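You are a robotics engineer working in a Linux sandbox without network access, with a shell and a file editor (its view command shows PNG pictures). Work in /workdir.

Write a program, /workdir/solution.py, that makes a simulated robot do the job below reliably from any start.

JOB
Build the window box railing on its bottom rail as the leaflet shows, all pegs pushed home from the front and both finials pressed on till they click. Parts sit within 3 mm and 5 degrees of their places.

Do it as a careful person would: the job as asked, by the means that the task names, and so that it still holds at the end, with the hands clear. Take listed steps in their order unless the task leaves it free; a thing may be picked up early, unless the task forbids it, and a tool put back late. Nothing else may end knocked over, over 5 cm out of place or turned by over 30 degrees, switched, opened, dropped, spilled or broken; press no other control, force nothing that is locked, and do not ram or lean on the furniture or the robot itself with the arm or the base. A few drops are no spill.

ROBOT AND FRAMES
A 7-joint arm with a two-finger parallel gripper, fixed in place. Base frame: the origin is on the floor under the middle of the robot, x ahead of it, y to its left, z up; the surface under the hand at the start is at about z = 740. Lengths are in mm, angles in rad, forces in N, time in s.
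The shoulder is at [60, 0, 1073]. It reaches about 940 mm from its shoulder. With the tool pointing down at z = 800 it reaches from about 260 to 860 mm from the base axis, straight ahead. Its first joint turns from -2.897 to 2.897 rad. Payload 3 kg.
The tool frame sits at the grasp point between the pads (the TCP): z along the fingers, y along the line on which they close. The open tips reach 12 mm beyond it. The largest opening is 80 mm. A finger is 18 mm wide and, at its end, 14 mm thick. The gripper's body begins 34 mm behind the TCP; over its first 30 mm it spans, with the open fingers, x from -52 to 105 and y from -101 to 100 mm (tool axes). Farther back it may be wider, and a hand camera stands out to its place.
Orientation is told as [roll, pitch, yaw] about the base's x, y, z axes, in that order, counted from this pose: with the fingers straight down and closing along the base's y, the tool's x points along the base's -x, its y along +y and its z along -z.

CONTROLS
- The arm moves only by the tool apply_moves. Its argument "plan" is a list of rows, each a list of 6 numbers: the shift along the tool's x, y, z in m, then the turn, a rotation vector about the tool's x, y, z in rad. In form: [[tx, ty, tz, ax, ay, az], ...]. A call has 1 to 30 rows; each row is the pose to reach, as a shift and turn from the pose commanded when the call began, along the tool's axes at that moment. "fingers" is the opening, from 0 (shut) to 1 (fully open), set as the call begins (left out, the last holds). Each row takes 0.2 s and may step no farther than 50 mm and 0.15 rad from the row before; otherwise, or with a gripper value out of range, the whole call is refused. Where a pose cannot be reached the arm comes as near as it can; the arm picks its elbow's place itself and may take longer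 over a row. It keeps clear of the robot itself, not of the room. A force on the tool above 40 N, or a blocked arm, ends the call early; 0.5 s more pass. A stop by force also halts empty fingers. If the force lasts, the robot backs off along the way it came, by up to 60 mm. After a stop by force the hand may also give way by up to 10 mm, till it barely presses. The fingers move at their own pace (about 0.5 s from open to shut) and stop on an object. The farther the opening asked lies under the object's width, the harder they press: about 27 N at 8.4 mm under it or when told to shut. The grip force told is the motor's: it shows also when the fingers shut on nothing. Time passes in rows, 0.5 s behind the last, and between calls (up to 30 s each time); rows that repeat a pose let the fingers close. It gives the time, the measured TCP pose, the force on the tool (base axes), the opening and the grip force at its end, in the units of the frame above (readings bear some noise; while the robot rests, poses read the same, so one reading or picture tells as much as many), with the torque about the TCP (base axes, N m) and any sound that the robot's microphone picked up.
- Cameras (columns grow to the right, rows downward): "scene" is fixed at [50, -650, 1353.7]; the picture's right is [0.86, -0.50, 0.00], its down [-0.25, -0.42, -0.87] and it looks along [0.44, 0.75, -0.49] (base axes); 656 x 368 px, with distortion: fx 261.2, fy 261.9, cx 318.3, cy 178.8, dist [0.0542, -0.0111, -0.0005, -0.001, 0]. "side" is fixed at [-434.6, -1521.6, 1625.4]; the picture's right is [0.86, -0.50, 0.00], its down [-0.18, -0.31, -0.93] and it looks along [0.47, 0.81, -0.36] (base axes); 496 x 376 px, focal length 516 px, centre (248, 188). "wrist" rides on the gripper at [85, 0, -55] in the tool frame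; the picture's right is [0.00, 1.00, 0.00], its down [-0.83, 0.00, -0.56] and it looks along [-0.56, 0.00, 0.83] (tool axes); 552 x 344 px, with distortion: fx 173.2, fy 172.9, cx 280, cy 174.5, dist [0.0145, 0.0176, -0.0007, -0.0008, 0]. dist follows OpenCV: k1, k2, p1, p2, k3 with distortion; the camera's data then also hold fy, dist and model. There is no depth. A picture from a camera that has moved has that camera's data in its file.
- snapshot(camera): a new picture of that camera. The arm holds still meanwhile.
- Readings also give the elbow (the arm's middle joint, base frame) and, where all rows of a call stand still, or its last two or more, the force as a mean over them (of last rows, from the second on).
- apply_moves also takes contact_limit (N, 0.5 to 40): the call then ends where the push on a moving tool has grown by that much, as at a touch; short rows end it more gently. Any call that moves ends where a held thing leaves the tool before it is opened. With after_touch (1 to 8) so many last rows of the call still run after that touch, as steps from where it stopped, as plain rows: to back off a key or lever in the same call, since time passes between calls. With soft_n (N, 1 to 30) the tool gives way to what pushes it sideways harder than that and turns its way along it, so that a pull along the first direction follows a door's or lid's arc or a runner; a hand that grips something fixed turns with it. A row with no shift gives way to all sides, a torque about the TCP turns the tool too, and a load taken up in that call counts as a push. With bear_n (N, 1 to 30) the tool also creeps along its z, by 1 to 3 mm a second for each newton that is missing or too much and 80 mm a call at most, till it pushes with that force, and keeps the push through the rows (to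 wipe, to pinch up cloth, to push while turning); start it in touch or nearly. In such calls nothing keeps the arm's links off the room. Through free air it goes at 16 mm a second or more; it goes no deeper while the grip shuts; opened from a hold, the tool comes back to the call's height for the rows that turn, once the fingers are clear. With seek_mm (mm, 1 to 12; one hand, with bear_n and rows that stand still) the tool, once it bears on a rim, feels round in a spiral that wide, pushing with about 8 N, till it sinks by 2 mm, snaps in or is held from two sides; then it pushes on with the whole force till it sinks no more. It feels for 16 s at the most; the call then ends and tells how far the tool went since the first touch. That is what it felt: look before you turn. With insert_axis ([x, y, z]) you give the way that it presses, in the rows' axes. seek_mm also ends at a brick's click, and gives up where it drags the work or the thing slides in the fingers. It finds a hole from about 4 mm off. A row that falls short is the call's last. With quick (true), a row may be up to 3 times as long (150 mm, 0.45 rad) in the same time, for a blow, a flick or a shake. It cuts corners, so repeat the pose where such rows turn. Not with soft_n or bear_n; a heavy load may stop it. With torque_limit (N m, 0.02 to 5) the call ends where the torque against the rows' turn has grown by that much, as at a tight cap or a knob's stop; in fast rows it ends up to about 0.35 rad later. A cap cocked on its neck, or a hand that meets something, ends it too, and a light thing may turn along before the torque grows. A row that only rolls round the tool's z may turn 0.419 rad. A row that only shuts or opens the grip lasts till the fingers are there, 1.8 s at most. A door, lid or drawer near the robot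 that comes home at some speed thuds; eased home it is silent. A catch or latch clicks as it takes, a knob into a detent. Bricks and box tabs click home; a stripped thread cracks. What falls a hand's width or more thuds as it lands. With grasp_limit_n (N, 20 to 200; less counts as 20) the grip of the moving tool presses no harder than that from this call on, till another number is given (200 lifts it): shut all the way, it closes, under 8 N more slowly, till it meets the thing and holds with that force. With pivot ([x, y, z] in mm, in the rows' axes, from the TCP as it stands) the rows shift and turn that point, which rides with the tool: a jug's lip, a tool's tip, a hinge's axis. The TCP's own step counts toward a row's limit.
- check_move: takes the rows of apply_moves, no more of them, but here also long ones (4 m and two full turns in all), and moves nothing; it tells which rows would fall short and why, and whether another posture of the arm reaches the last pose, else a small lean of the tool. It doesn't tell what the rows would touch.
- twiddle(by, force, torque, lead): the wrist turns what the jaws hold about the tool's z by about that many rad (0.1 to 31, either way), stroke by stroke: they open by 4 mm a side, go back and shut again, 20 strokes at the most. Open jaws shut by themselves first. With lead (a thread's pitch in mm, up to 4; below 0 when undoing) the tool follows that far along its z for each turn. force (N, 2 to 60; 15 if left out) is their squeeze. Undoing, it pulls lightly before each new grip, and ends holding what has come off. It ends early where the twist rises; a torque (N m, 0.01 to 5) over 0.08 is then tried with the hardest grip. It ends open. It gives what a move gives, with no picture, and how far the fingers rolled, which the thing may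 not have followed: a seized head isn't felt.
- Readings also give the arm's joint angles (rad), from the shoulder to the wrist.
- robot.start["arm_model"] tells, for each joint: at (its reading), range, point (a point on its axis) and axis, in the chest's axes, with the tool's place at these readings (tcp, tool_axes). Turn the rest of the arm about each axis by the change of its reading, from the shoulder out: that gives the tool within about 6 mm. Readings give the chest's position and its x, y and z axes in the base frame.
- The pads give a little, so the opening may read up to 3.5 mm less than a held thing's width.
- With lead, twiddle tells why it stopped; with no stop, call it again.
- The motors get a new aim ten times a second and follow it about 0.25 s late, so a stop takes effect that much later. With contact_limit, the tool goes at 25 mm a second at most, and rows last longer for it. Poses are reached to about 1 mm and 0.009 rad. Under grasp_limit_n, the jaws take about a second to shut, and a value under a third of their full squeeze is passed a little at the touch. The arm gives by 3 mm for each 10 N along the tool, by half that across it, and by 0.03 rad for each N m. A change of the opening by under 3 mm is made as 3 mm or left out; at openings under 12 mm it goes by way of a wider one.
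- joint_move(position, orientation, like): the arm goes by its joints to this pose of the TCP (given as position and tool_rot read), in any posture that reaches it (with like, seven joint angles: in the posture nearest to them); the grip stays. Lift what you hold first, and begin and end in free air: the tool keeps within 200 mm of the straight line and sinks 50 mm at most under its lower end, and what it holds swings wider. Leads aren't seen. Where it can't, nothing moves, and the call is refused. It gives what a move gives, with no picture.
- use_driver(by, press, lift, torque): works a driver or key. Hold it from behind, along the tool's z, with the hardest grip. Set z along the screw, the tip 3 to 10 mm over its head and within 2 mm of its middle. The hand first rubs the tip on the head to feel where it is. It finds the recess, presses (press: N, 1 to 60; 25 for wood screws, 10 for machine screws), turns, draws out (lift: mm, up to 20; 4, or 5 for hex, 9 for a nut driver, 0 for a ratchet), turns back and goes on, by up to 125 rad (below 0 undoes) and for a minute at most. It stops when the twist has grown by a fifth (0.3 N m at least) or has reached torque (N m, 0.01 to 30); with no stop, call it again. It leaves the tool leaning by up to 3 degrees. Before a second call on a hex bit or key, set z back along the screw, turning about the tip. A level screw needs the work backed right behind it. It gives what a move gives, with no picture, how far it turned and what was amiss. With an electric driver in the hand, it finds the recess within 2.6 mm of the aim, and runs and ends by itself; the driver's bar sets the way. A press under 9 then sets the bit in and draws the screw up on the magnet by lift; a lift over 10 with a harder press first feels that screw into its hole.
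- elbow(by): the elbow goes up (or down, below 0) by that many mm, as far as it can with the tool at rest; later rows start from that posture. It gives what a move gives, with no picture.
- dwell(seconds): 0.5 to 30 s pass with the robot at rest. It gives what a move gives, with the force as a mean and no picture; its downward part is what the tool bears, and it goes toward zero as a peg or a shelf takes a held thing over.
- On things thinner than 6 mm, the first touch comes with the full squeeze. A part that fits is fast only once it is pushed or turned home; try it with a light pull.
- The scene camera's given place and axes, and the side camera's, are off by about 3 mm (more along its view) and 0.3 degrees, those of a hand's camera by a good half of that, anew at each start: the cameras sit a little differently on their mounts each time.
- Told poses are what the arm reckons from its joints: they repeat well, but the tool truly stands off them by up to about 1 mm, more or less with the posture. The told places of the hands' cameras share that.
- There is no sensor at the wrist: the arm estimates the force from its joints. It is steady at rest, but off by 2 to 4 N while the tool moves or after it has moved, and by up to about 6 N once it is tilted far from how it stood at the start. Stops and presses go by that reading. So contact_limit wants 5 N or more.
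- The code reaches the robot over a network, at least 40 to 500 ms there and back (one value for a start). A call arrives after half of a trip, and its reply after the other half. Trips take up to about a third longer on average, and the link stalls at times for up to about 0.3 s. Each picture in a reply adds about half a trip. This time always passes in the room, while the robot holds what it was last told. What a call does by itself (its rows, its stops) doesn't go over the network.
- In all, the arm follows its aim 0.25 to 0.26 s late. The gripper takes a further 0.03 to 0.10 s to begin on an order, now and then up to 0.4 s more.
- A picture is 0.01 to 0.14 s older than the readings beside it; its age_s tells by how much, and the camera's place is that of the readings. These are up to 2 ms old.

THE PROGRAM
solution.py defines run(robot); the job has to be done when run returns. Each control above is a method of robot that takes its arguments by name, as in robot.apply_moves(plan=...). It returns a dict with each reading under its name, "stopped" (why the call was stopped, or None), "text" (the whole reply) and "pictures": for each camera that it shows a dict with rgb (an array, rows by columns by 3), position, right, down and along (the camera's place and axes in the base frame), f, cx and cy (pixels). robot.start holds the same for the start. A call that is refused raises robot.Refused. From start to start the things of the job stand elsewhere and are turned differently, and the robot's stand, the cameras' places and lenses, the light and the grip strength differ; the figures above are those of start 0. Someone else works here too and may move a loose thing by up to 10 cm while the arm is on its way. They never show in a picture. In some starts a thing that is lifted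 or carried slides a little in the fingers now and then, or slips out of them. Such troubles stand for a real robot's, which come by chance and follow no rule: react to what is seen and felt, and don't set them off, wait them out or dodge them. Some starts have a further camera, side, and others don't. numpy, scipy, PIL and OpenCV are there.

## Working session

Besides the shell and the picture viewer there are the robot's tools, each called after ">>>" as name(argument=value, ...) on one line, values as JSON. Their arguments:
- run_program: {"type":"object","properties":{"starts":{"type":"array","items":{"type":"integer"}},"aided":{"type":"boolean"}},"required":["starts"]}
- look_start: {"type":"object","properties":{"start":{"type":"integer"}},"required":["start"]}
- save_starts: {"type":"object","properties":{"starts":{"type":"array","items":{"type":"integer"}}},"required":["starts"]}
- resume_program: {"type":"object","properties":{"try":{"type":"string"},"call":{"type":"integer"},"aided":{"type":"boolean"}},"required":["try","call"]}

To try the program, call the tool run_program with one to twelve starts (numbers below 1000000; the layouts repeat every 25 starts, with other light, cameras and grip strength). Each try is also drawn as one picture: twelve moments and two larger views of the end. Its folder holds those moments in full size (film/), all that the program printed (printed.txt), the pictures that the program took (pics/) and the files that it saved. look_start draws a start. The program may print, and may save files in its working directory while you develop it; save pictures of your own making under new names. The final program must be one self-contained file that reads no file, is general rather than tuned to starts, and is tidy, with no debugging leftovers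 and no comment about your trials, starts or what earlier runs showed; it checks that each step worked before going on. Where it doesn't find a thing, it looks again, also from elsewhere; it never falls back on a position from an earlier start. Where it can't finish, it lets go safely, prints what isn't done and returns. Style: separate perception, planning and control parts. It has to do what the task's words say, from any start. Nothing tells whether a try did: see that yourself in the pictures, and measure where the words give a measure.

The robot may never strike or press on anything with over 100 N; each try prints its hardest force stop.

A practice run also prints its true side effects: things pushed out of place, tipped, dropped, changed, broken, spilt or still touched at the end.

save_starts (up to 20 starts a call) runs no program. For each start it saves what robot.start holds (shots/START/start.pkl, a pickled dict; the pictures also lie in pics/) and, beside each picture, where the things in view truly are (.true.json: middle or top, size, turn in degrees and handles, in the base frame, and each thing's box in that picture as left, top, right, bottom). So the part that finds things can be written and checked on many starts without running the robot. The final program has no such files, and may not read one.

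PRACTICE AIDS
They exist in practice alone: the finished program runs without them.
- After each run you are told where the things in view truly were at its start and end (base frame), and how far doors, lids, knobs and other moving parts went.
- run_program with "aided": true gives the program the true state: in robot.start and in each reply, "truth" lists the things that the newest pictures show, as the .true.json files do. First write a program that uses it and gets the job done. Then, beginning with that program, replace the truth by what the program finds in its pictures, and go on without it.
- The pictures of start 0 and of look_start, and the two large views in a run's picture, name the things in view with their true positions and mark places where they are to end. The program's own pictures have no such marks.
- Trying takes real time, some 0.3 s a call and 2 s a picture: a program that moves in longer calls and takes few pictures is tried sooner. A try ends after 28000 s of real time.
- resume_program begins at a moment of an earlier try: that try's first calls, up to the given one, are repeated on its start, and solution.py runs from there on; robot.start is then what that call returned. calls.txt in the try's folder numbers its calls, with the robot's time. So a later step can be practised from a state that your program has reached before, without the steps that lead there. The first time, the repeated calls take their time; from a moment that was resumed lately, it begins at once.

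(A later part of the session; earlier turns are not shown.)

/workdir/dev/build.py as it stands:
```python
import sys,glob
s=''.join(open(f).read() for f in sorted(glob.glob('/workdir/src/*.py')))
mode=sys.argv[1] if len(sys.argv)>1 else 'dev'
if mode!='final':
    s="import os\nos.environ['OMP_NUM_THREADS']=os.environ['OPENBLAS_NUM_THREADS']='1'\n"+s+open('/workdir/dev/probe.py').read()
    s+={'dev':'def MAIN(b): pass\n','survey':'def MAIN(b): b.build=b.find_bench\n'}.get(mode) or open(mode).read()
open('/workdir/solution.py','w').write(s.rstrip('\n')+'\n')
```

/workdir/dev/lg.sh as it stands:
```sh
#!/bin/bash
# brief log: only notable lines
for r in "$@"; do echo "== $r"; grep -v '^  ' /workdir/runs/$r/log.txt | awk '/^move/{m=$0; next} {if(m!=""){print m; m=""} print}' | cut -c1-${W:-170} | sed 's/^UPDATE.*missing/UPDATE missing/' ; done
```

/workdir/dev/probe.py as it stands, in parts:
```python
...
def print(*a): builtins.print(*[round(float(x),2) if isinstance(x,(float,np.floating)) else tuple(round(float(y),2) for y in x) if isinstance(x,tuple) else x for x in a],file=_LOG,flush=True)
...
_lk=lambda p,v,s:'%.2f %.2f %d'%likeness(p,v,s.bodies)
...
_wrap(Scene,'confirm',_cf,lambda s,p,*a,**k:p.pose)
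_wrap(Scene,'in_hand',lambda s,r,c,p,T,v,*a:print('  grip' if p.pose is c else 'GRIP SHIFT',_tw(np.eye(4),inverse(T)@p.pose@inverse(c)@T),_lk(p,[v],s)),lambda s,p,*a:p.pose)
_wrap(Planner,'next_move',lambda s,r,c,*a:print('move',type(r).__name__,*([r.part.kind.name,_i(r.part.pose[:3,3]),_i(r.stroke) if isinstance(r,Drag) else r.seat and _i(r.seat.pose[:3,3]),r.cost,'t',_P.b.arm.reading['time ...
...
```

```bash
cd /workdir && python - <<'E'
s=open('dev/probe.py').read()
s=s.replace("lambda s,r,c,p,T,v,*a:print('  grip'","lambda s,r,c,p,T,v,*a,**k:print('  grip'").replace("_lk(p,[v],s)),lambda s,p,*a:p.pose)","_lk(p,[v],s)),lambda s,p,*a,**k:p.pose)")
open('dev/probe.py','w').write(s)
E
grep -n in_hand dev/probe.py; python dev/build.py dev; cat dev/lg2.sh; cat dev/final_check.py; cat src/d_planning.py
```

```text
44:_wrap(Scene,'in_hand',lambda s,r,c,p,T,v,*a,**k:print('  grip' if p.pose is c else 'GRIP SHIFT',_tw(np.eye(4),inverse(T)@p.pose@inverse(c)@T),_lk(p,[v],s)),lambda s,p,*a,**k:p.pose)
#!/bin/bash
for r in "$@"; do W=${W:-120} /workdir/dev/lg.sh $r | grep -v '^bench\|^The rail\|^inspected\|^UPDATE missing \[\]\|^UPDATE \[\|^CONFIRM .* True\|^INSERTED.*calls 1[01]$\|^FOLLOW' | awk '/^move/{m=$0; next} /^END/{m=""} {if(m!=""){print m; m=""} print}'; done
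# last truth seen for each seat (aided runs): distance to nominal place
from lib import *
from lay import layout
for run in sys.argv[1:]:
    _,B,yaw=layout(int(run.split('start')[1])%25)
    T=[]
    for f in sorted(glob.glob(f'/workdir/runs/{run}/s*.pkl'))[-6:]:
        T+=pickle.load(open(f,'rb'))['truth'] or []
    worst=[]
    for name,kind,seats in S.STEPS:
        for s in seats:
            c=[(np.linalg.norm(S.place(S.inverse(B),t['centre'])-s.pose[:3,3]),t['tilt']) for t in T if kind.name in t['name']]
            worst.append((round(min(c)[0],1),kind.name))
    print(run,sorted(worst)[::-1][:3])
# ======================================================================================
# PLANNING
# ======================================================================================

STRETCHED = 0.52    # the elbow's angle at which the arm reaches no farther


class Kinematics:
    """The arm's forward and inverse kinematics, for whole stacks of postures at once."""

    def __init__(self, start, frame=np.eye(4)):
        model = start["arm_model"]
        chest = inverse(frame) @ pose(np.array(start["chest axes"]).T, start["chest position"])
        self.zero = np.array(model["at"])
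        self.low, self.high = np.array(model["range"]).T
        self.low[3] = STRETCHED
        self.points = place(chest, model["point"])
        self.axes = unit(np.array(model["axis"]) @ chest[:3, :3].T)
        tool_axes = Rotation.from_matrix(np.array(model["tool_axes"]).T).as_matrix()
        self.tool = chest @ pose(tool_axes, model["tcp"])
        self.skews = np.array([cross(np.eye(3), axis) for axis in self.axes])
        self.mast, self.foot = MAST.at(chest), FOOT.at(chest)

    def chain(self, joints):
        """The tool's poses, and a point on each joint's axis with that axis."""
        angles = (np.atleast_2d(joints) - self.zero)[..., None, None]
        turns = np.eye(3) + np.sin(angles) * self.skews + (1 - np.cos(angles)) * (self.skews @ self.skews)
        frames = pose(turns, self.points - (turns @ self.points[..., None])[..., 0])
        for k in range(1, 7):
            frames[:, k] = frames[:, k - 1] @ frames[:, k]
        points = (frames[..., :3, :3] @ self.points[..., None])[..., 0] + frames[..., :3, 3]
        axes = (frames[..., :3, :3] @ self.axes[..., None])[..., 0]
        return frames[:, 6] @ self.tool, points, axes

    def forward(self, joints):
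        tools = self.chain(joints)[0]
        return tools if np.ndim(joints) > 1 else tools[0]

    def room(self, joints):
        """How far the joint nearest to the end of its range is from it."""
        return np.minimum(joints - self.low, self.high - joints).min(-1)

    def solve(self, targets, seeds, rounds=30, ease=0.0):
        """Postures near the seeds that reach the targets, and which of them do."""
        joints = np.array(np.broadcast_to(seeds, (len(targets), 7)), float)
        for count in range(rounds + 1):
            tools, points, axes = self.chain(joints)
            spin = Rotation.from_matrix(targets[:, :3, :3] @ tools[:, :3, :3].transpose(0, 2, 1))
            error = np.c_[(targets[:, :3, 3] - tools[:, :3, 3]) / 400, spin.as_rotvec()]
            if count == rounds:
                return joints, np.linalg.norm(error, axis=1) < 2e-3
            columns = np.concatenate([cross(axes, tools[:, None, :3, 3] - points) / 400, axes], 2)
            push = np.maximum(0.5 - (joints - self.low), 0) - np.maximum(0.5 - (self.high - joints), 0)
            push *= ease * (count < rounds - 5)
            error -= (columns * push[..., None]).sum(1)
            free = np.clip(np.minimum(joints - self.low, self.high - joints) / 0.3, 0.02, 1)[..., None]
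            gram = columns.transpose(0, 2, 1) @ (free * columns) + 5e-4 * np.eye(6)
            step = push + ((free * columns) @ np.linalg.solve(gram, error[..., None]))[..., 0]
            step /= np.maximum(1, abs(step).max(1, keepdims=True) / 0.45)
            joints = np.clip(joints + step, self.low, self.high)

    def seeds(self, targets):
        """For each target some postures, with the elbow up, to begin solving from."""
        first = np.array([(0, 0.2, 0, 2.0, roll, 1.2, spin) for roll in (-1.4, 0, 1.4) for spin in (-2.6, -0.8, 1.0)])
        ahead, aim = self.tool[:2, 3] - self.points[0, :2], targets[:, :2, 3] - self.points[0, :2]
        bearing = self.zero[0] + np.angle((aim @ [1, 1j]) / (ahead @ [1, 1j]))
        return first + bearing[:, None, None] * np.eye(7)[0]

    def strain(self, joints):
        """How awkward postures are: near the ends of the ranges, with the elbow swung out, or folded tight."""
        near = np.maximum(0.45 - np.minimum(joints - self.low, self.high - joints), 0)
        return (8 * (near ** 2).sum(-1) + 0.25 * joints[..., 2] ** 2 + 0.06 * joints[..., 4] ** 2
                + 2 * np.maximum(-0.5 - joints[..., 1], 0) + 8 * np.maximum(joints[..., 3] - 2.72, 0))

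    def clearance(self, joints, obstacles, most=15.0):
        """The least gap from the forearm and wrist to some obstacles, and from the upper arm to the mast."""
        tools, points, axes = self.chain(joints)
        shoulder, elbow, wrist, neck = points[:, 1], points[:, 3], points[:, 5], tools[:, :3, 3] - 207 * tools[:, :3, 2]
        rods = ((shoulder, shoulder + 290 * axes[:, 2], 65.0), (elbow - 55 * axes[:, 3], elbow + 55 * axes[:, 3], 75.0),
                (elbow, wrist, 65.0), (wrist - 60 * axes[:, 5], wrist + 60 * axes[:, 5], 55.0), (wrist, neck, 50.0),
                (neck + 40 * tools[:, :3, 2], neck - 15 * tools[:, :3, 2], 50.0))
        upper, lower = (Boxes.rods(np.stack(starts, 1), np.stack(ends, 1), radii)
                        for starts, ends, radii in (zip(*rods[:2]), zip(*rods[2:])))
        return np.minimum(upper.clearance(self.mast, most), lower.clearance(obstacles, most))


@dataclass
class Holds(Table):
    """Grasps on a part at a given pose."""
    grasp: np.ndarray    # which of the kind's grasps
    tool: np.ndarray
    width: np.ndarray
    cost: np.ndarray
    joints: np.ndarray


@dataclass
class Transfer:
    """A part, a seat for it, and one grasp that serves at both ends; without a seat it is only taken up."""
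    part: Part
    lift: np.ndarray     # the shift that takes the part out of where it lies
    cost: float
    pick: Holds
    put: Holds = None
    seat: Seat = None


@dataclass
class Drag:
    """A part that cannot be grasped where it lies, and how the shut fingertips get it out."""
    part: Part
    stroke: np.ndarray
    cost: float
    touch: Holds
    bearing: bool        # whether they bear on its top; if not they push it from behind


STAND_OFF, LEAST_GAP, FINGER_PLAY = 50.0, 0.7, 4.5
RUN_UP = 4.0               # how far behind a part the fingertips come down to push it
FAR_AWAY = shift(z=-2000)
ROOMY, TIGHT = 22.0, 4.0    # the gap that a route should keep, and the least that it must


class Planner:
    """Finds grasps, postures and routes that keep the arm clear of everything it knows of."""

    def __init__(self, kinematics, parts, random):
        self.arm, self.parts, self.random = kinematics, parts, random
        self.shunned = []    # poses of the tool that have led to a setback
        self.fixed = FIXED_BOXES + kinematics.mast + kinematics.foot

    def obstacles(self, but=None):
        """The bulk of everything but one part, the bench top first."""
        if not self.parts:
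            return self.fixed + UNSEEN_BOXES
        return sum((part.kind.boxes.at(part.pose) for part in self.parts if part is not but), self.fixed)

    def holds(self, grasps, symmetries, frame, travel, obstacles, among=slice(None), least=LEAST_GAP, backing=0.0):
        """The grasps on a part at a pose with which the hand can come, go, and shift by travel."""
        numbers = np.arange(len(grasps))[among]
        tools = (frame @ symmetries[:, None] @ grasps.tool[numbers]).reshape(-1, 4, 4)
        numbers = np.tile(numbers, len(symmetries))
        holds = Holds(numbers, tools, grasps.width[numbers], np.full(len(tools), 8.0), np.zeros((len(tools), 7)))
        holds = holds[tools[:, 2, 2] < 0.2]
        for back, share in ((0, 0), (0, 1), (1, 0), (0, 0.5), (0.6, 0), (0.3, 0)):
            tools = moved(holds.tool, share * travel + (back > 0) * backing) @ shift(z=-back * STAND_OFF)
            gap = hand_clearance(tools, holds.width + FINGER_PLAY * (holds.width > 0), obstacles, 8.0)
            holds.cost = np.minimum(holds.cost, gap)
            holds = holds[gap > least]
        holds.cost = 2.5 * np.exp(-holds.cost / 2) + grasps.cost[holds.grasp] / 2 + 0.6 * (1 + holds.tool[:, 2, 2])
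        for tool in self.shunned if len(holds) else ():
            distance, angle = apart(tool, holds.tool)
            holds.cost += 1.5 * ((distance < 25) & (angle < 0.3))
        return holds

    def reach(self, holds, travel, obstacles):
        """The holds that the arm can take and leave again, once for each posture that does it."""
        seeds = self.arm.seeds(holds.tool)
        holds = holds[np.repeat(np.arange(len(holds)), seeds.shape[1])]
        if len(holds):
            holds.joints, solved = self.arm.solve(holds.tool, seeds.reshape(-1, 7), 24, ease=0.5)
            holds = holds[solved & (self.arm.room(holds.joints) > 0.1)]
        for share, back in ((0, 0), (1, 0), (0, STAND_OFF)):
            if len(holds):
                joints, solved = self.arm.solve(moved(holds.tool, share * travel) @ shift(z=-back), holds.joints, 5)
                holds.cost = holds.cost + self.arm.strain(joints) / 3
                holds = holds[solved & (self.arm.room(joints) > 0.08) & (self.arm.clearance(joints, obstacles) > 8)]
        return holds

    def way_out(self, part):
        """A shift that takes a part out of where it lies without carrying anything along, or None."""
        for seat in HOLDERS.get(part.kind, []) + SEATS[part.kind]:
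            if seat.holds(part):
                return -seat.way * (seat.depth + seat.hover - max(seat.misfit(part)[0], 0))
        length = part.pose[:3, np.ptp(part.shape.vertices, axis=0).argmax()]
        lifts = 40 * unit([Z, Z + length, Z - length, Z + 4 * length, Z - 4 * length])
        return next((lift for lift in lifts if self.shifts_freely(part, lift)), None)

    def shifts_freely(self, part, offset):
        """Whether a part can be shifted without being pushed into anything."""
        obstacles = self.obstacles(part)
        path = part.kind.boxes.at(pose(position=np.outer(np.linspace(0, 1, 13), offset)) @ part.pose)
        gaps = np.array([path.clearance(obstacles[k:k + 1], 3.0) for k in range(len(obstacles))])
        return (gaps.min(1) > np.minimum(gaps[:, 0], 0) - 1.5).all()

    def pair(self, picks, puts, travels, obstacles):
        """The cheapest pick and put that share a grasp and that the arm can reach, or None."""
        def cheapest(holds):
            costs = np.full(1 + max(picks.grasp.max(initial=0), puts.grasp.max(initial=0)), np.inf)
            np.minimum.at(costs, holds.grasp, holds.cost)
            return costs

        bound, best = cheapest(picks) + cheapest(puts), None
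        order = np.argsort(bound)[:np.isfinite(bound).sum()]
        for chunk in np.split(order, [8, 24, 56, 120, 250]):
            if not len(chunk) or (best and bound[chunk[0]] + 0.7 > best[0]):
                break
            pick, put = (self.reach(few_of_each(holds[np.isin(holds.grasp, chunk)]), travel, obstacles)
                         for holds, travel in zip((picks, puts), travels))
            cost = pick.cost[:, None] + put.cost + 0.12 * np.linalg.norm(pick.joints[:, None] - put.joints, axis=2)
            cost[pick.grasp[:, None] != put.grasp] = np.inf
            if cost.min(initial=np.inf) < (best[0] if best else np.inf):
                row, column = np.unravel_index(cost.argmin(), cost.shape)
                best = cost.min(), pick[row], put[column]
        return best

    def in_the_way(self, part, seat):
        """The loose parts that lie where a part has to pass on its way into a seat."""
        path = part.kind.boxes.at(between(seat.pose, seat.backed(seat.depth + seat.hover), np.linspace(0, 1, 5)))
        return [other for other in self.loose_near([seat.pose], 300)
                if other is not part and path.clearance(other.kind.boxes.at(other.pose), 3.0).min() < 1.5]

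    def seat_holds(self, part, seat, obstacles, among=slice(None)):
        """The holds on a part as it is let go in a seat; none if something lies in its way."""
        kind, among = part.kind, slice(0) if seat.depth and self.in_the_way(part, seat) else among
        return self.holds(kind.grasps, kind.symmetries, seat.backed(seat.short), seat.travel, obstacles, among)

    def picks(self, part, grasps=None):
        """The holds on a part where it lies, and the shift that lifts it out."""
        lift = self.way_out(part)
        among = slice(0) if lift is None else slice(None)
        return self.holds(grasps or part.kind.grasps, part.kind.symmetries, part.pose, Z if lift is None else lift,
                          self.obstacles(part), among), lift

    def direct(self, part, seats):
        """The best way to bring a part with a single grasp to the first of some seats that allows one, or None."""
        (picks, lift), obstacles = self.picks(part), self.obstacles(part)
        for seat in seats if len(picks) else ():
            puts = self.seat_holds(part, seat, obstacles, np.unique(picks.grasp))
            if best := self.pair(picks, puts, (lift, seat.travel), obstacles):
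                return Transfer(part, lift, *best, seat)
        return None

    def stations(self, part, count=150, lasting=False, as_it_is=False):
        """Free places to set a part down in, the roomiest and nearest first; lasting ones are out of the way."""
        kind, obstacles = part.kind, self.obstacles(part)[1:]
        rests = np.array([pose(part.pose[:3, :3])] if as_it_is else kind.rests[:2 if kind is POST else 1])
        poses = random_yaws(self.random, 4000) @ rests[self.random.integers(len(rests), size=4000)]
        poses[:, :2, 3] = self.random.uniform(BENCH_LOW, (BENCH_HIGH[0], 450), (len(poses), 2))
        poses[:, 2, 3] = -(poses[:, 2, :3] @ kind.shape.vertices.T).min(1)
        gap = self.room(part, poses, obstacles + WORKROOM if lasting else obstacles, 60.0)
        cost = np.linalg.norm(poses[:, :2, 3] - part.pose[:2, 3], axis=1) / 8 - gap
        free = [Seat(poses[k], hover=35.0) for k in np.argsort(cost) if gap[k] > 18][:count]
        others = [other for other in self.parts if other is not part]
< truncated lines 262-339 >
...    near = np.min([hand_clearance(grasps.tool @ shift(z=-back), 0.0, part.kind.boxes.at(part.pose))
                           for back in (0, 20)], 0) < RUN_UP
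            grasps.tool[near, :3, 3] -= 3 * way
            if not near.any():
                break
        travel = stroke + RUN_UP * way
        return self.holds(grasps, np.eye(4)[None], np.eye(4), travel, obstacles, least=1.5), travel

    def from_above(self, part, stroke, obstacles):
        """Ways to set the fingertips on top of a part, and the shift that then draws it by a stroke."""
        grasps = touches_from_above(top_spots(part))
        return self.holds(grasps, np.eye(4)[None], np.eye(4), stroke, obstacles, least=2.0), stroke

    def room(self, part, poses, obstacles, most):
        """How much room a part would have at some poses, from obstacles and from the bench's edge."""
        corners = part.shape.bounds.vertices @ poses[:, :2, :3].transpose(0, 2, 1) + poses[:, None, :2, 3]
        rim = np.minimum(corners - BENCH_LOW, BENCH_HIGH - corners).min((1, 2))
        return np.minimum(part.kind.boxes.at(poses).clearance(obstacles, most), rim + 5)

    def pick_cost(self, part):
        """The cost of the best hold on a part where it lies; infinite where there is none."""
        return getattr(self.take_up(part), "cost", np.inf)

    def seat_cost(self, part, seat):
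        """The cost of the best hold on a part in a seat, with the press that follows; infinite where there is none."""
        obstacles = self.obstacles(part)
        holds = [self.best_hold(self.seat_holds(part, seat, obstacles), seat.travel, obstacles)]
        holds += [self.press(part, seat, seat.short)] if seat.presses else []
        return sum(hold.cost if hold else np.inf for hold in holds)

    def clearing(self, part, seat, worth):
        """A way to set aside a loose part that makes another dearer to take or to put in its seat, or None."""
        for frame, cost in ((seat.pose, lambda: self.seat_cost(part, seat)), (part.pose, lambda: self.pick_cost(part))):
            before = cost()
            for other in self.loose_near([frame], 140) if before > worth else ():
                with self.imagining({} if other is part else {other: FAR_AWAY}):
                    gain = min(before, 99) - cost()
                if gain > worth and (transfer := self.aside(other)):
                    return transfer
        return None

    def in_good_time(self, part, seat):
        """A way to set aside a loose part that would be hard to take once another is in its seat, or None."""
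        def cost(other, gone, built):
            with self.imagining(dict.fromkeys(gone, FAR_AWAY) | ({part: seat.pose} if built else {})):
                return self.pick_cost(other)

        near = self.loose_near([seat.pose], 140 + np.ptp(part.shape.vertices[:, 1]) / 2)
        for other in (other for other in near if other is not part):
            rest = [loose for loose in self.loose_near([other.pose], np.inf) if loose is not other]
            fellows = [loose for loose in rest if loose.kind is part.kind]
            harder = (cost(other, rest, True) >= max(3, cost(other, rest, False) + 1.5)
                      or cost(other, fellows, True) > max(3, cost(other, fellows, False) + 1.5))
            if harder and (transfer := self.aside(other)):
                return transfer
        return None

    def next_move(self, kind, seat, with_foresight=True):
        """What to move next so that a part of a kind gets to a seat: a Transfer, a Drag or None."""
        def cheapest(way):
            return min(filter(None, map(way, loose)), key=lambda transfer: transfer.cost, default=None)

        loose = [part for part in self.parts if part.kind is kind and not part.built]
        best = cheapest(lambda part: self.direct(part, [seat]))
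        if best and with_foresight:
            return self.clearing(best.part, seat, 2.5) or self.in_good_time(best.part, seat) or best
        return (best
                or cheapest(lambda part: next(filter(None, map(self.aside, self.in_the_way(part, seat))), None))
                or cheapest(lambda part: self.clearing(part, seat, 20.0))
                or cheapest(lambda part: self.by_station(part, [seat]))
                or cheapest(lambda part: self.clearing(part, seat, 0.2))
                or cheapest(self.aside))

    def best_hold(self, holds, travel, obstacles, joints=None):
        """The cheapest of some holds, for an arm that may come from a given posture, or None."""
        for batch in np.split(np.argsort(holds.cost), [30, 100]):
            if len(found := self.reach(holds[batch[::1 + len(batch) // 200]], travel, obstacles)):
                way = 0 if joints is None else np.linalg.norm(found.joints - joints, axis=1)
                return found[np.argmin(found.cost + 0.15 * way)]
        return None

    def put(self, part, grip, width, seat, joints):
        """How to bring a part to a seat with the grip that the hand has on it, or None."""
        grasp, obstacles = Grasps(inverse(grip)[None], np.array([width]), np.zeros(1)), self.obstacles(part)
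        holds = self.holds(grasp, part.kind.symmetries, seat.backed(seat.short), seat.travel, obstacles, least=-1.0)
        return self.best_hold(holds, seat.travel, obstacles, joints)

    def set_down(self, part, grip, width, joints):
        """A free place for the part in the hand, where it can be taken again, and how to bring it there; or None."""
        for lasting, as_it_is in ((True, False), (False, False), (False, True)):
            for station in self.stations(part, 60, lasting, as_it_is):
                if not station.depth and (put := self.put(part, grip, width, station, joints)):
                    with self.imagining({part: station.pose}):
                        if as_it_is or self.take_up(part):
                            return station, put
        return None

    def press(self, part, seat, distance, joints=None):
        """How to press a part home over a distance with the shut fingertips, or None."""
        obstacles, symmetries = self.obstacles(part), part.kind.symmetries[::-(-len(part.kind.symmetries) // 18)]
        travel = -(distance + seat.hover) * seat.way
        holds = self.holds(part.kind.presses, symmetries, seat.pose, travel, obstacles, backing=travel)
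        return self.best_hold(holds, travel, obstacles, joints)

    def vantage(self, target, distance, elevation, azimuth, joints):
        """A posture from which the wrist camera looks at a point about as asked, or None."""
        changes = np.array(list(itertools.product((0, 40, 80), (0, -10, 10, -20), (0, -15, 15, -35, 35))))
        tools = np.array([viewpoint(target, *(change + (distance, elevation, azimuth))) for change in changes])
        blank = np.zeros(len(tools), int)
        holds = Holds(blank, tools, blank, abs(changes) @ (0.012, 0.04, 0.03), np.zeros((len(tools), 7)))
        obstacles = self.obstacles()
        holds = holds[hand_clearance(tools, WIDEST, obstacles, 25.0) > 20]
        return self.best_hold(holds, np.zeros(3), obstacles, joints)

    def opening(self, tool, width, part):
        """How wide to open round a part: wide enough to be sure of it, as far as there is room."""
        openings = width + np.arange(14, FINGER_PLAY - 0.1, -0.5)
        frames, obstacles = between(tool, tool @ shift(z=-30), np.linspace(0, 1, 4)), self.obstacles(part)
        gaps = np.array([min(FINGER_BOXES.at(jaw).clearance(obstacles[1:]).min() for jaw in jaws(frames, opening))
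                         for opening in openings])
        return openings[np.argmax(np.minimum(gaps, (openings - width) / 3))]

    def posture(self, tool, near):
        return self.arm.solve(tool[None], near, 10)[0][0]

    def in_line(self, start, tool, joints):
        """Whether a pose is so near that the arm can go straight to it, in the posture that it has."""
        distance, angle = apart(self.arm.forward(start), tool)
        return distance < 14 and angle < 0.12 and abs(self.posture(tool, joints) - start).max() < 0.5

    def route(self, start, goal, opening, held=None, grip=None, stride=0.8):
        """A way between two postures: straight out, by the joints through some postures, and straight in.

        Gives those postures, none farther than stride from the one before, or None. The empty hand
        keeps well above the bench; a part is carried low, and over the open bench if it can be.
        """
        obstacles = self.obstacles(held)

        def gaps(frames, most):
            gap = hand_clearance(frames, opening, obstacles, most)
            return np.minimum(gap, held.kind.boxes.at(frames @ grip).clearance(obstacles, most)) if held else gap

        def tightness(postures):
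            gap = gaps(self.arm.forward(postures), ROOMY) * (self.arm.clearance(postures, obstacles) > 8)
            return np.where(gap > TIGHT, 6 * ((ROOMY - gap) / (ROOMY - TIGHT)) ** 2, np.inf)

        def risk(spots):
            off = np.linalg.norm(spots[:, :2] - np.clip(spots[:, :2], *OPEN_BENCH), axis=1)
            return 1 + (spots[:, 2] / 100 + off / 50 if held else np.maximum(220 - spots[:, 2], 0) / 50)

        def further_costs(first, second):
            paths = np.linspace(nodes[first - 1], nodes[second - 1], 16, axis=1)
            return tightness(paths.reshape(-1, 7)).reshape(len(paths), -1).max(1)

        (outs, out_costs), (ins, in_costs) = (self.exits(end, gaps, risk, obstacles) for end in (start, goal))
        nodes = np.concatenate([outs, self.waypoints(start, goal), ins])
        spots, tight = self.arm.forward(nodes)[:, :3, 3], tightness(nodes)
        risks, turns = risk(spots), abs(nodes[:, None] - nodes).max(2)
        lengths = np.linalg.norm(spots[:, None] - spots, axis=2) / 500 + turns / 3 + 0.15
        costs = lengths * np.add.outer(risks, risks) / 2 + np.add.outer(tight, tight) / 4
        costs = np.pad(np.where(turns < stride, costs, np.inf), 1, constant_values=np.inf)
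        costs[0, 1:1 + len(outs)], costs[-1 - len(ins):-1, -1] = out_costs, in_costs
        way = cheapest_way(np.minimum(costs, costs.T), further_costs)
        return None if way is None else nodes[way - 1]

    def exits(self, joints, gaps, risk, obstacles):
        """A posture and those on the straight ways out of it, as far as each is free, with their costs."""
        tool, found = self.arm.forward(joints), [(joints, 0.01)]
        back, outward = -tool[:3, 2], unit((tool[:3, 3] - self.arm.points[0]) * [1, 1, 0])
        for way in unit([Z, 2 * Z + back, Z + back, Z - X, Z + X, 0.3 * Z + back, 0.6 * Z + outward]):
            frames = pose(position=np.outer(np.arange(0, 400, 8.0), way)) @ tool
            postures, solved = self.arm.solve(frames, joints, 14)
            gap, arm_gap = gaps(frames, 15.0), self.arm.clearance(postures, obstacles)
            free = np.cumprod(solved & (self.arm.room(postures) > min(0.05, self.arm.room(joints) - 0.01))
                              & (gap > min(gap[0], 3.0) - 0.7) & (arm_gap > min(arm_gap[0], 8.0) - 8))
            costs = np.cumsum(risk(frames[:, :3, 3]) / 60 + np.exp(-gap.clip(0) / 3))
            found += list(zip(postures, costs))[3:free.sum():4 if way[2] == 1 else 6]
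        return map(np.array, zip(*found))

    def waypoints(self, start, goal):
        """Postures scattered round the way between two: some by their joints, most by the tool's place."""
        count = 160 + int(50 * abs(goal - start).max())
        share = self.random.uniform(-0.08, 1.08, (count, 1)).clip(0, 1)
        postures, ends = start + share * (goal - start), self.arm.forward([start, goal])[:, :3, 3]
        frames = self.arm.forward(postures)
        righting = cross(frames[:, :3, 2], -Z) * self.random.uniform(-1, 1, (count, 1)).clip(0)
        spots = ends[0] + share * (ends[1] - ends[0]) + self.random.normal((-40, 0, 0), (70, 35, 0), (count, 3))
        spots[:, 2] = self.random.triangular(60, ends[:, 2].mean().clip(100, 400), 480, count)
        placed, _ = self.arm.solve(pose((turn(righting) @ frames)[:, :3, :3], spots), postures, 12)
        raised = postures[::2] + self.random.normal((0, -0.3, 0, -0.15, 0, 0, 0), 0.18, postures[::2].shape)
        postures = np.concatenate([placed, raised])
        return postures[self.arm.room(postures) > 0.06]


def cheapest_way(costs, further_costs):
    """The nodes on the cheapest way from the first to the last in a graph, without those two, or None.

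    The edges between the inner nodes have further costs, which are worked out only where they matter.
    """
    unknown = np.pad(np.ones(np.subtract(costs.shape, 2), bool), 1)
    for _ in range(40):
        (out, back), before = dijkstra(costs, indices=[0, len(costs) - 1], return_predecessors=True)
        through = np.where(unknown, out[:, None] + costs + back, np.inf).ravel()
        if through.min() > out[-1] + 1e-6 or np.isinf(out[-1]):
            break
        first, second = np.unravel_index(np.argsort(through)[:min(60, np.isfinite(through).sum())], costs.shape)
        costs[first, second] = costs[second, first] = costs[first, second] + further_costs(first, second)
        unknown[first, second] = unknown[second, first] = False
    out, before = dijkstra(np.where(unknown, np.inf, costs), indices=0, return_predecessors=True)
    way = [before[-1]]
    while way[0] > 0:
        way.insert(0, before[way[0]])
    return np.array(way[1:]) if np.isfinite(out[-1]) else None


def top_spots(part):
    """Points on top of a part that a fingertip could bear on, the highest and most central first."""
    length = part.shape.bounds.vertices.max(0) * np.eye(3)[np.ptp(part.shape.vertices, axis=0).argmax()]
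    middles = place(part.pose, np.outer([0, -0.35, 0.35, -0.7, 0.7], length))
    spots = np.array([middle + (300 - cast([part], middle + 300 * Z, -Z[None])[0][0]) * Z for middle in middles])
    return spots[spots[:, 2] > spots[:, 2].max() - 2.5]


def few_of_each(holds, count=5):
    """The cheapest few holds for each grasp."""
    holds = holds[np.lexsort((holds.cost, holds.grasp))]
    return holds[np.arange(len(holds)) - np.searchsorted(holds.grasp, holds.grasp) < count]


def settled_grasp(kind, grasp, opening):
    """The grasp that a rough one has become, told by the opening that the fingers have stopped at."""
    fitting = kind.grasps.tool[abs(kind.grasps.width - PAD_GIVE - opening) < 2.2]
    if not len(fitting):
        return grasp
    tools = (kind.symmetries[:, None] @ fitting).reshape(-1, 4, 4)
    distance, angle = apart(grasp, tools)
    return tools[np.argmin(distance + 40 * angle)]


def viewpoint(target, distance, elevation, azimuth):
    """The tool's pose from which the wrist camera looks at a point; at azimuth 0 it looks to the back."""
    tilt = turn(azimuth * DEG * Z) @ turn((elevation - 56) * DEG * Y) @ TOOL_DOWN
    camera = tilt @ CAMERA
    return moved(tilt, np.array(target) - camera[:3, 3] - distance * camera[:3, 2])
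```

>>> run_program(starts=[120], aided=true)

```text
start 120: the program ran to its end; ended at 919 s after 469 calls; force stops 0; side effects: none; picture: runs/021_start120/film.png
truly, at the start (base frame, mm): heart board middle [56.0, 601.0, 824.0], turned -45.0 degrees; fir board middle [7.0, 651.0, 824.0], turned -45.0 degrees; heart board middle [49.0, 693.0, 824.0], turned -45.0 degrees; fir board middle [99.0, 644.0, 824.0], turned -45.0 degrees; heart board middle [184.0, 728.0, 824.0], turned -45.0 degrees; fir board middle [141.0, 686.0, 824.0], turned -45.0 degrees; heart board middle [92.0, 735.0, 824.0], turned -45.0 degrees; railing post middle [387.0, 422.0, 840.0], turned 55.0 degrees; peg middle [529.0, 252.0, 760.0], turned -45.0 degrees; peg middle [555.0, 227.0, 760.0], turned -45.0 degrees; railing post middle [704.0, 336.0, 757.0], turned 46.0 degrees; peg middle [580.0, 201.0, 760.0], turned -45.0 degrees; peg middle [606.0, 176.0, 760.0], turned -45.0 degrees; top rail middle [268.0, 404.0, 767.0], turned 127.0 degrees; finial middle [477.0, 162.0, 764.0], turned -23.0 degrees; finial middle [517.0, 109.0, 764.0], turned -43.0 degrees
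truly, at the end (base frame, mm): heart board middle [483.0, 387.0, 858.0], turned -45.0 degrees; fir board middle [374.0, 495.0, 858.0], turned -45.0 degrees; heart board middle [411.0, 459.0, 858.0], turned -45.0 degrees; fir board middle [447.0, 423.0, 858.0], turned -45.0 degrees; heart board middle [266.0, 603.0, 858.0], turned -45.0 degrees; fir board middle [303.0, 567.0, 858.0], turned -45.0 degrees; heart board middle [339.0, 531.0, 858.0], turned -45.0 degrees; railing post middle [234.0, 636.0, 869.0], turned 135.0 degrees; peg middle [226.0, 630.0, 784.0], turned -44.0 degrees; peg middle [510.0, 347.0, 784.0], turned -45.0 degrees; railing post middle [516.0, 354.0, 869.0], turned 135.0 degrees; peg middle [226.0, 630.0, 939.0], turned -45.0 degrees; peg middle [510.0, 347.0, 939.0], turned -45.0 degrees; top rail middle [375.0, 495.0, 941.0], turned 135.0 degrees; finial middle [234.0, 636.0, 980.0], turned 23.0 degrees; finial middle [516.0, 354.0, 980.0], turned -22.0 degrees
```

```bash
cd /workdir && dev/lg2.sh 021_start120; grep -n "contact_limit': [1-4][0-9]" runs/021_start120/log.txt | grep -v "12.0" | tail -22 | cut -c1-170; grep pressed runs/021_start120/log.txt
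```

```text
== 021_start120
END 815 cpu 135 t 918.0
149:  # 125 apply 281.2 {'plan': 25, 'contact_limit': 18} [-57.7 194.   47.6] F [-9. -3.  0.] w 0.0  stopped in row 21:  
150:  # 126 apply 284.2 {'plan': 10, 'contact_limit': 30} [-55.9 194.3  48.1] F [-16.  -1.   0.] w 0.0  stopped in row 10:  
189:  # 157 apply 345.5 {'plan': 26, 'contact_limit': 18} [ -56.1 -190.2   50.1] F [-8.  1.  1.] w 0.0  stopped in row 21:  
190:  # 158 apply 348.3 {'plan': 10, 'contact_limit': 30} [ -54.1 -190.3   50. ] F [-16.   0.   5.] w 0.0  stopped in row 9:  
450:  # 362 apply 725.8 {'plan': 26, 'contact_limit': 18} [-45.9 200.4 206.7] F [-6. -0. -3.] w 0.0  stopped in row 24:  
451:  # 363 apply 728.4 {'plan': 8, 'contact_limit': 30} [-45.8 203.  203.4] F [-7. -1. -2.] w 0.0  stopped in row 8:  
487:  # 391 apply 782.2 {'plan': 26, 'contact_limit': 18} [ -48.3 -200.6  204.5] F [-4. -1. -2.] w 0.0  stopped in row 22:  
488:  # 392 apply 784.7 {'plan': 9, 'contact_limit': 30} [ -47.6 -201.3  201.1] F [-7. -2. -3.] w 0.0  stopped in row 8:  
532:  # 428 apply 848.9 {'plan': 15, 'contact_limit': 18} [  1.8 199.6 275.3] F [ 0. -2. -1.] w 0.0  stopped in row 12:  {'heard': 'snap'}
566:  # 454 apply 897.1 {'plan': 15, 'contact_limit': 18} [   3.5 -200.7  276.3] F [-1. -2. -0.] w 0.0  stopped in row 10:  {'heard': 'snap'}
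  pressed (-0.24, 1.88, 0.0) True
  pressed (0.59, 0.94, 0.0) True
  pressed (-0.82, 0.94, 0.01) True
  pressed (-0.55, 1.8, 0.01) True
  pressed (-2.06, 2.59, 0.05) True
  pressed (-1.71, 2.85, 0.08) True
```

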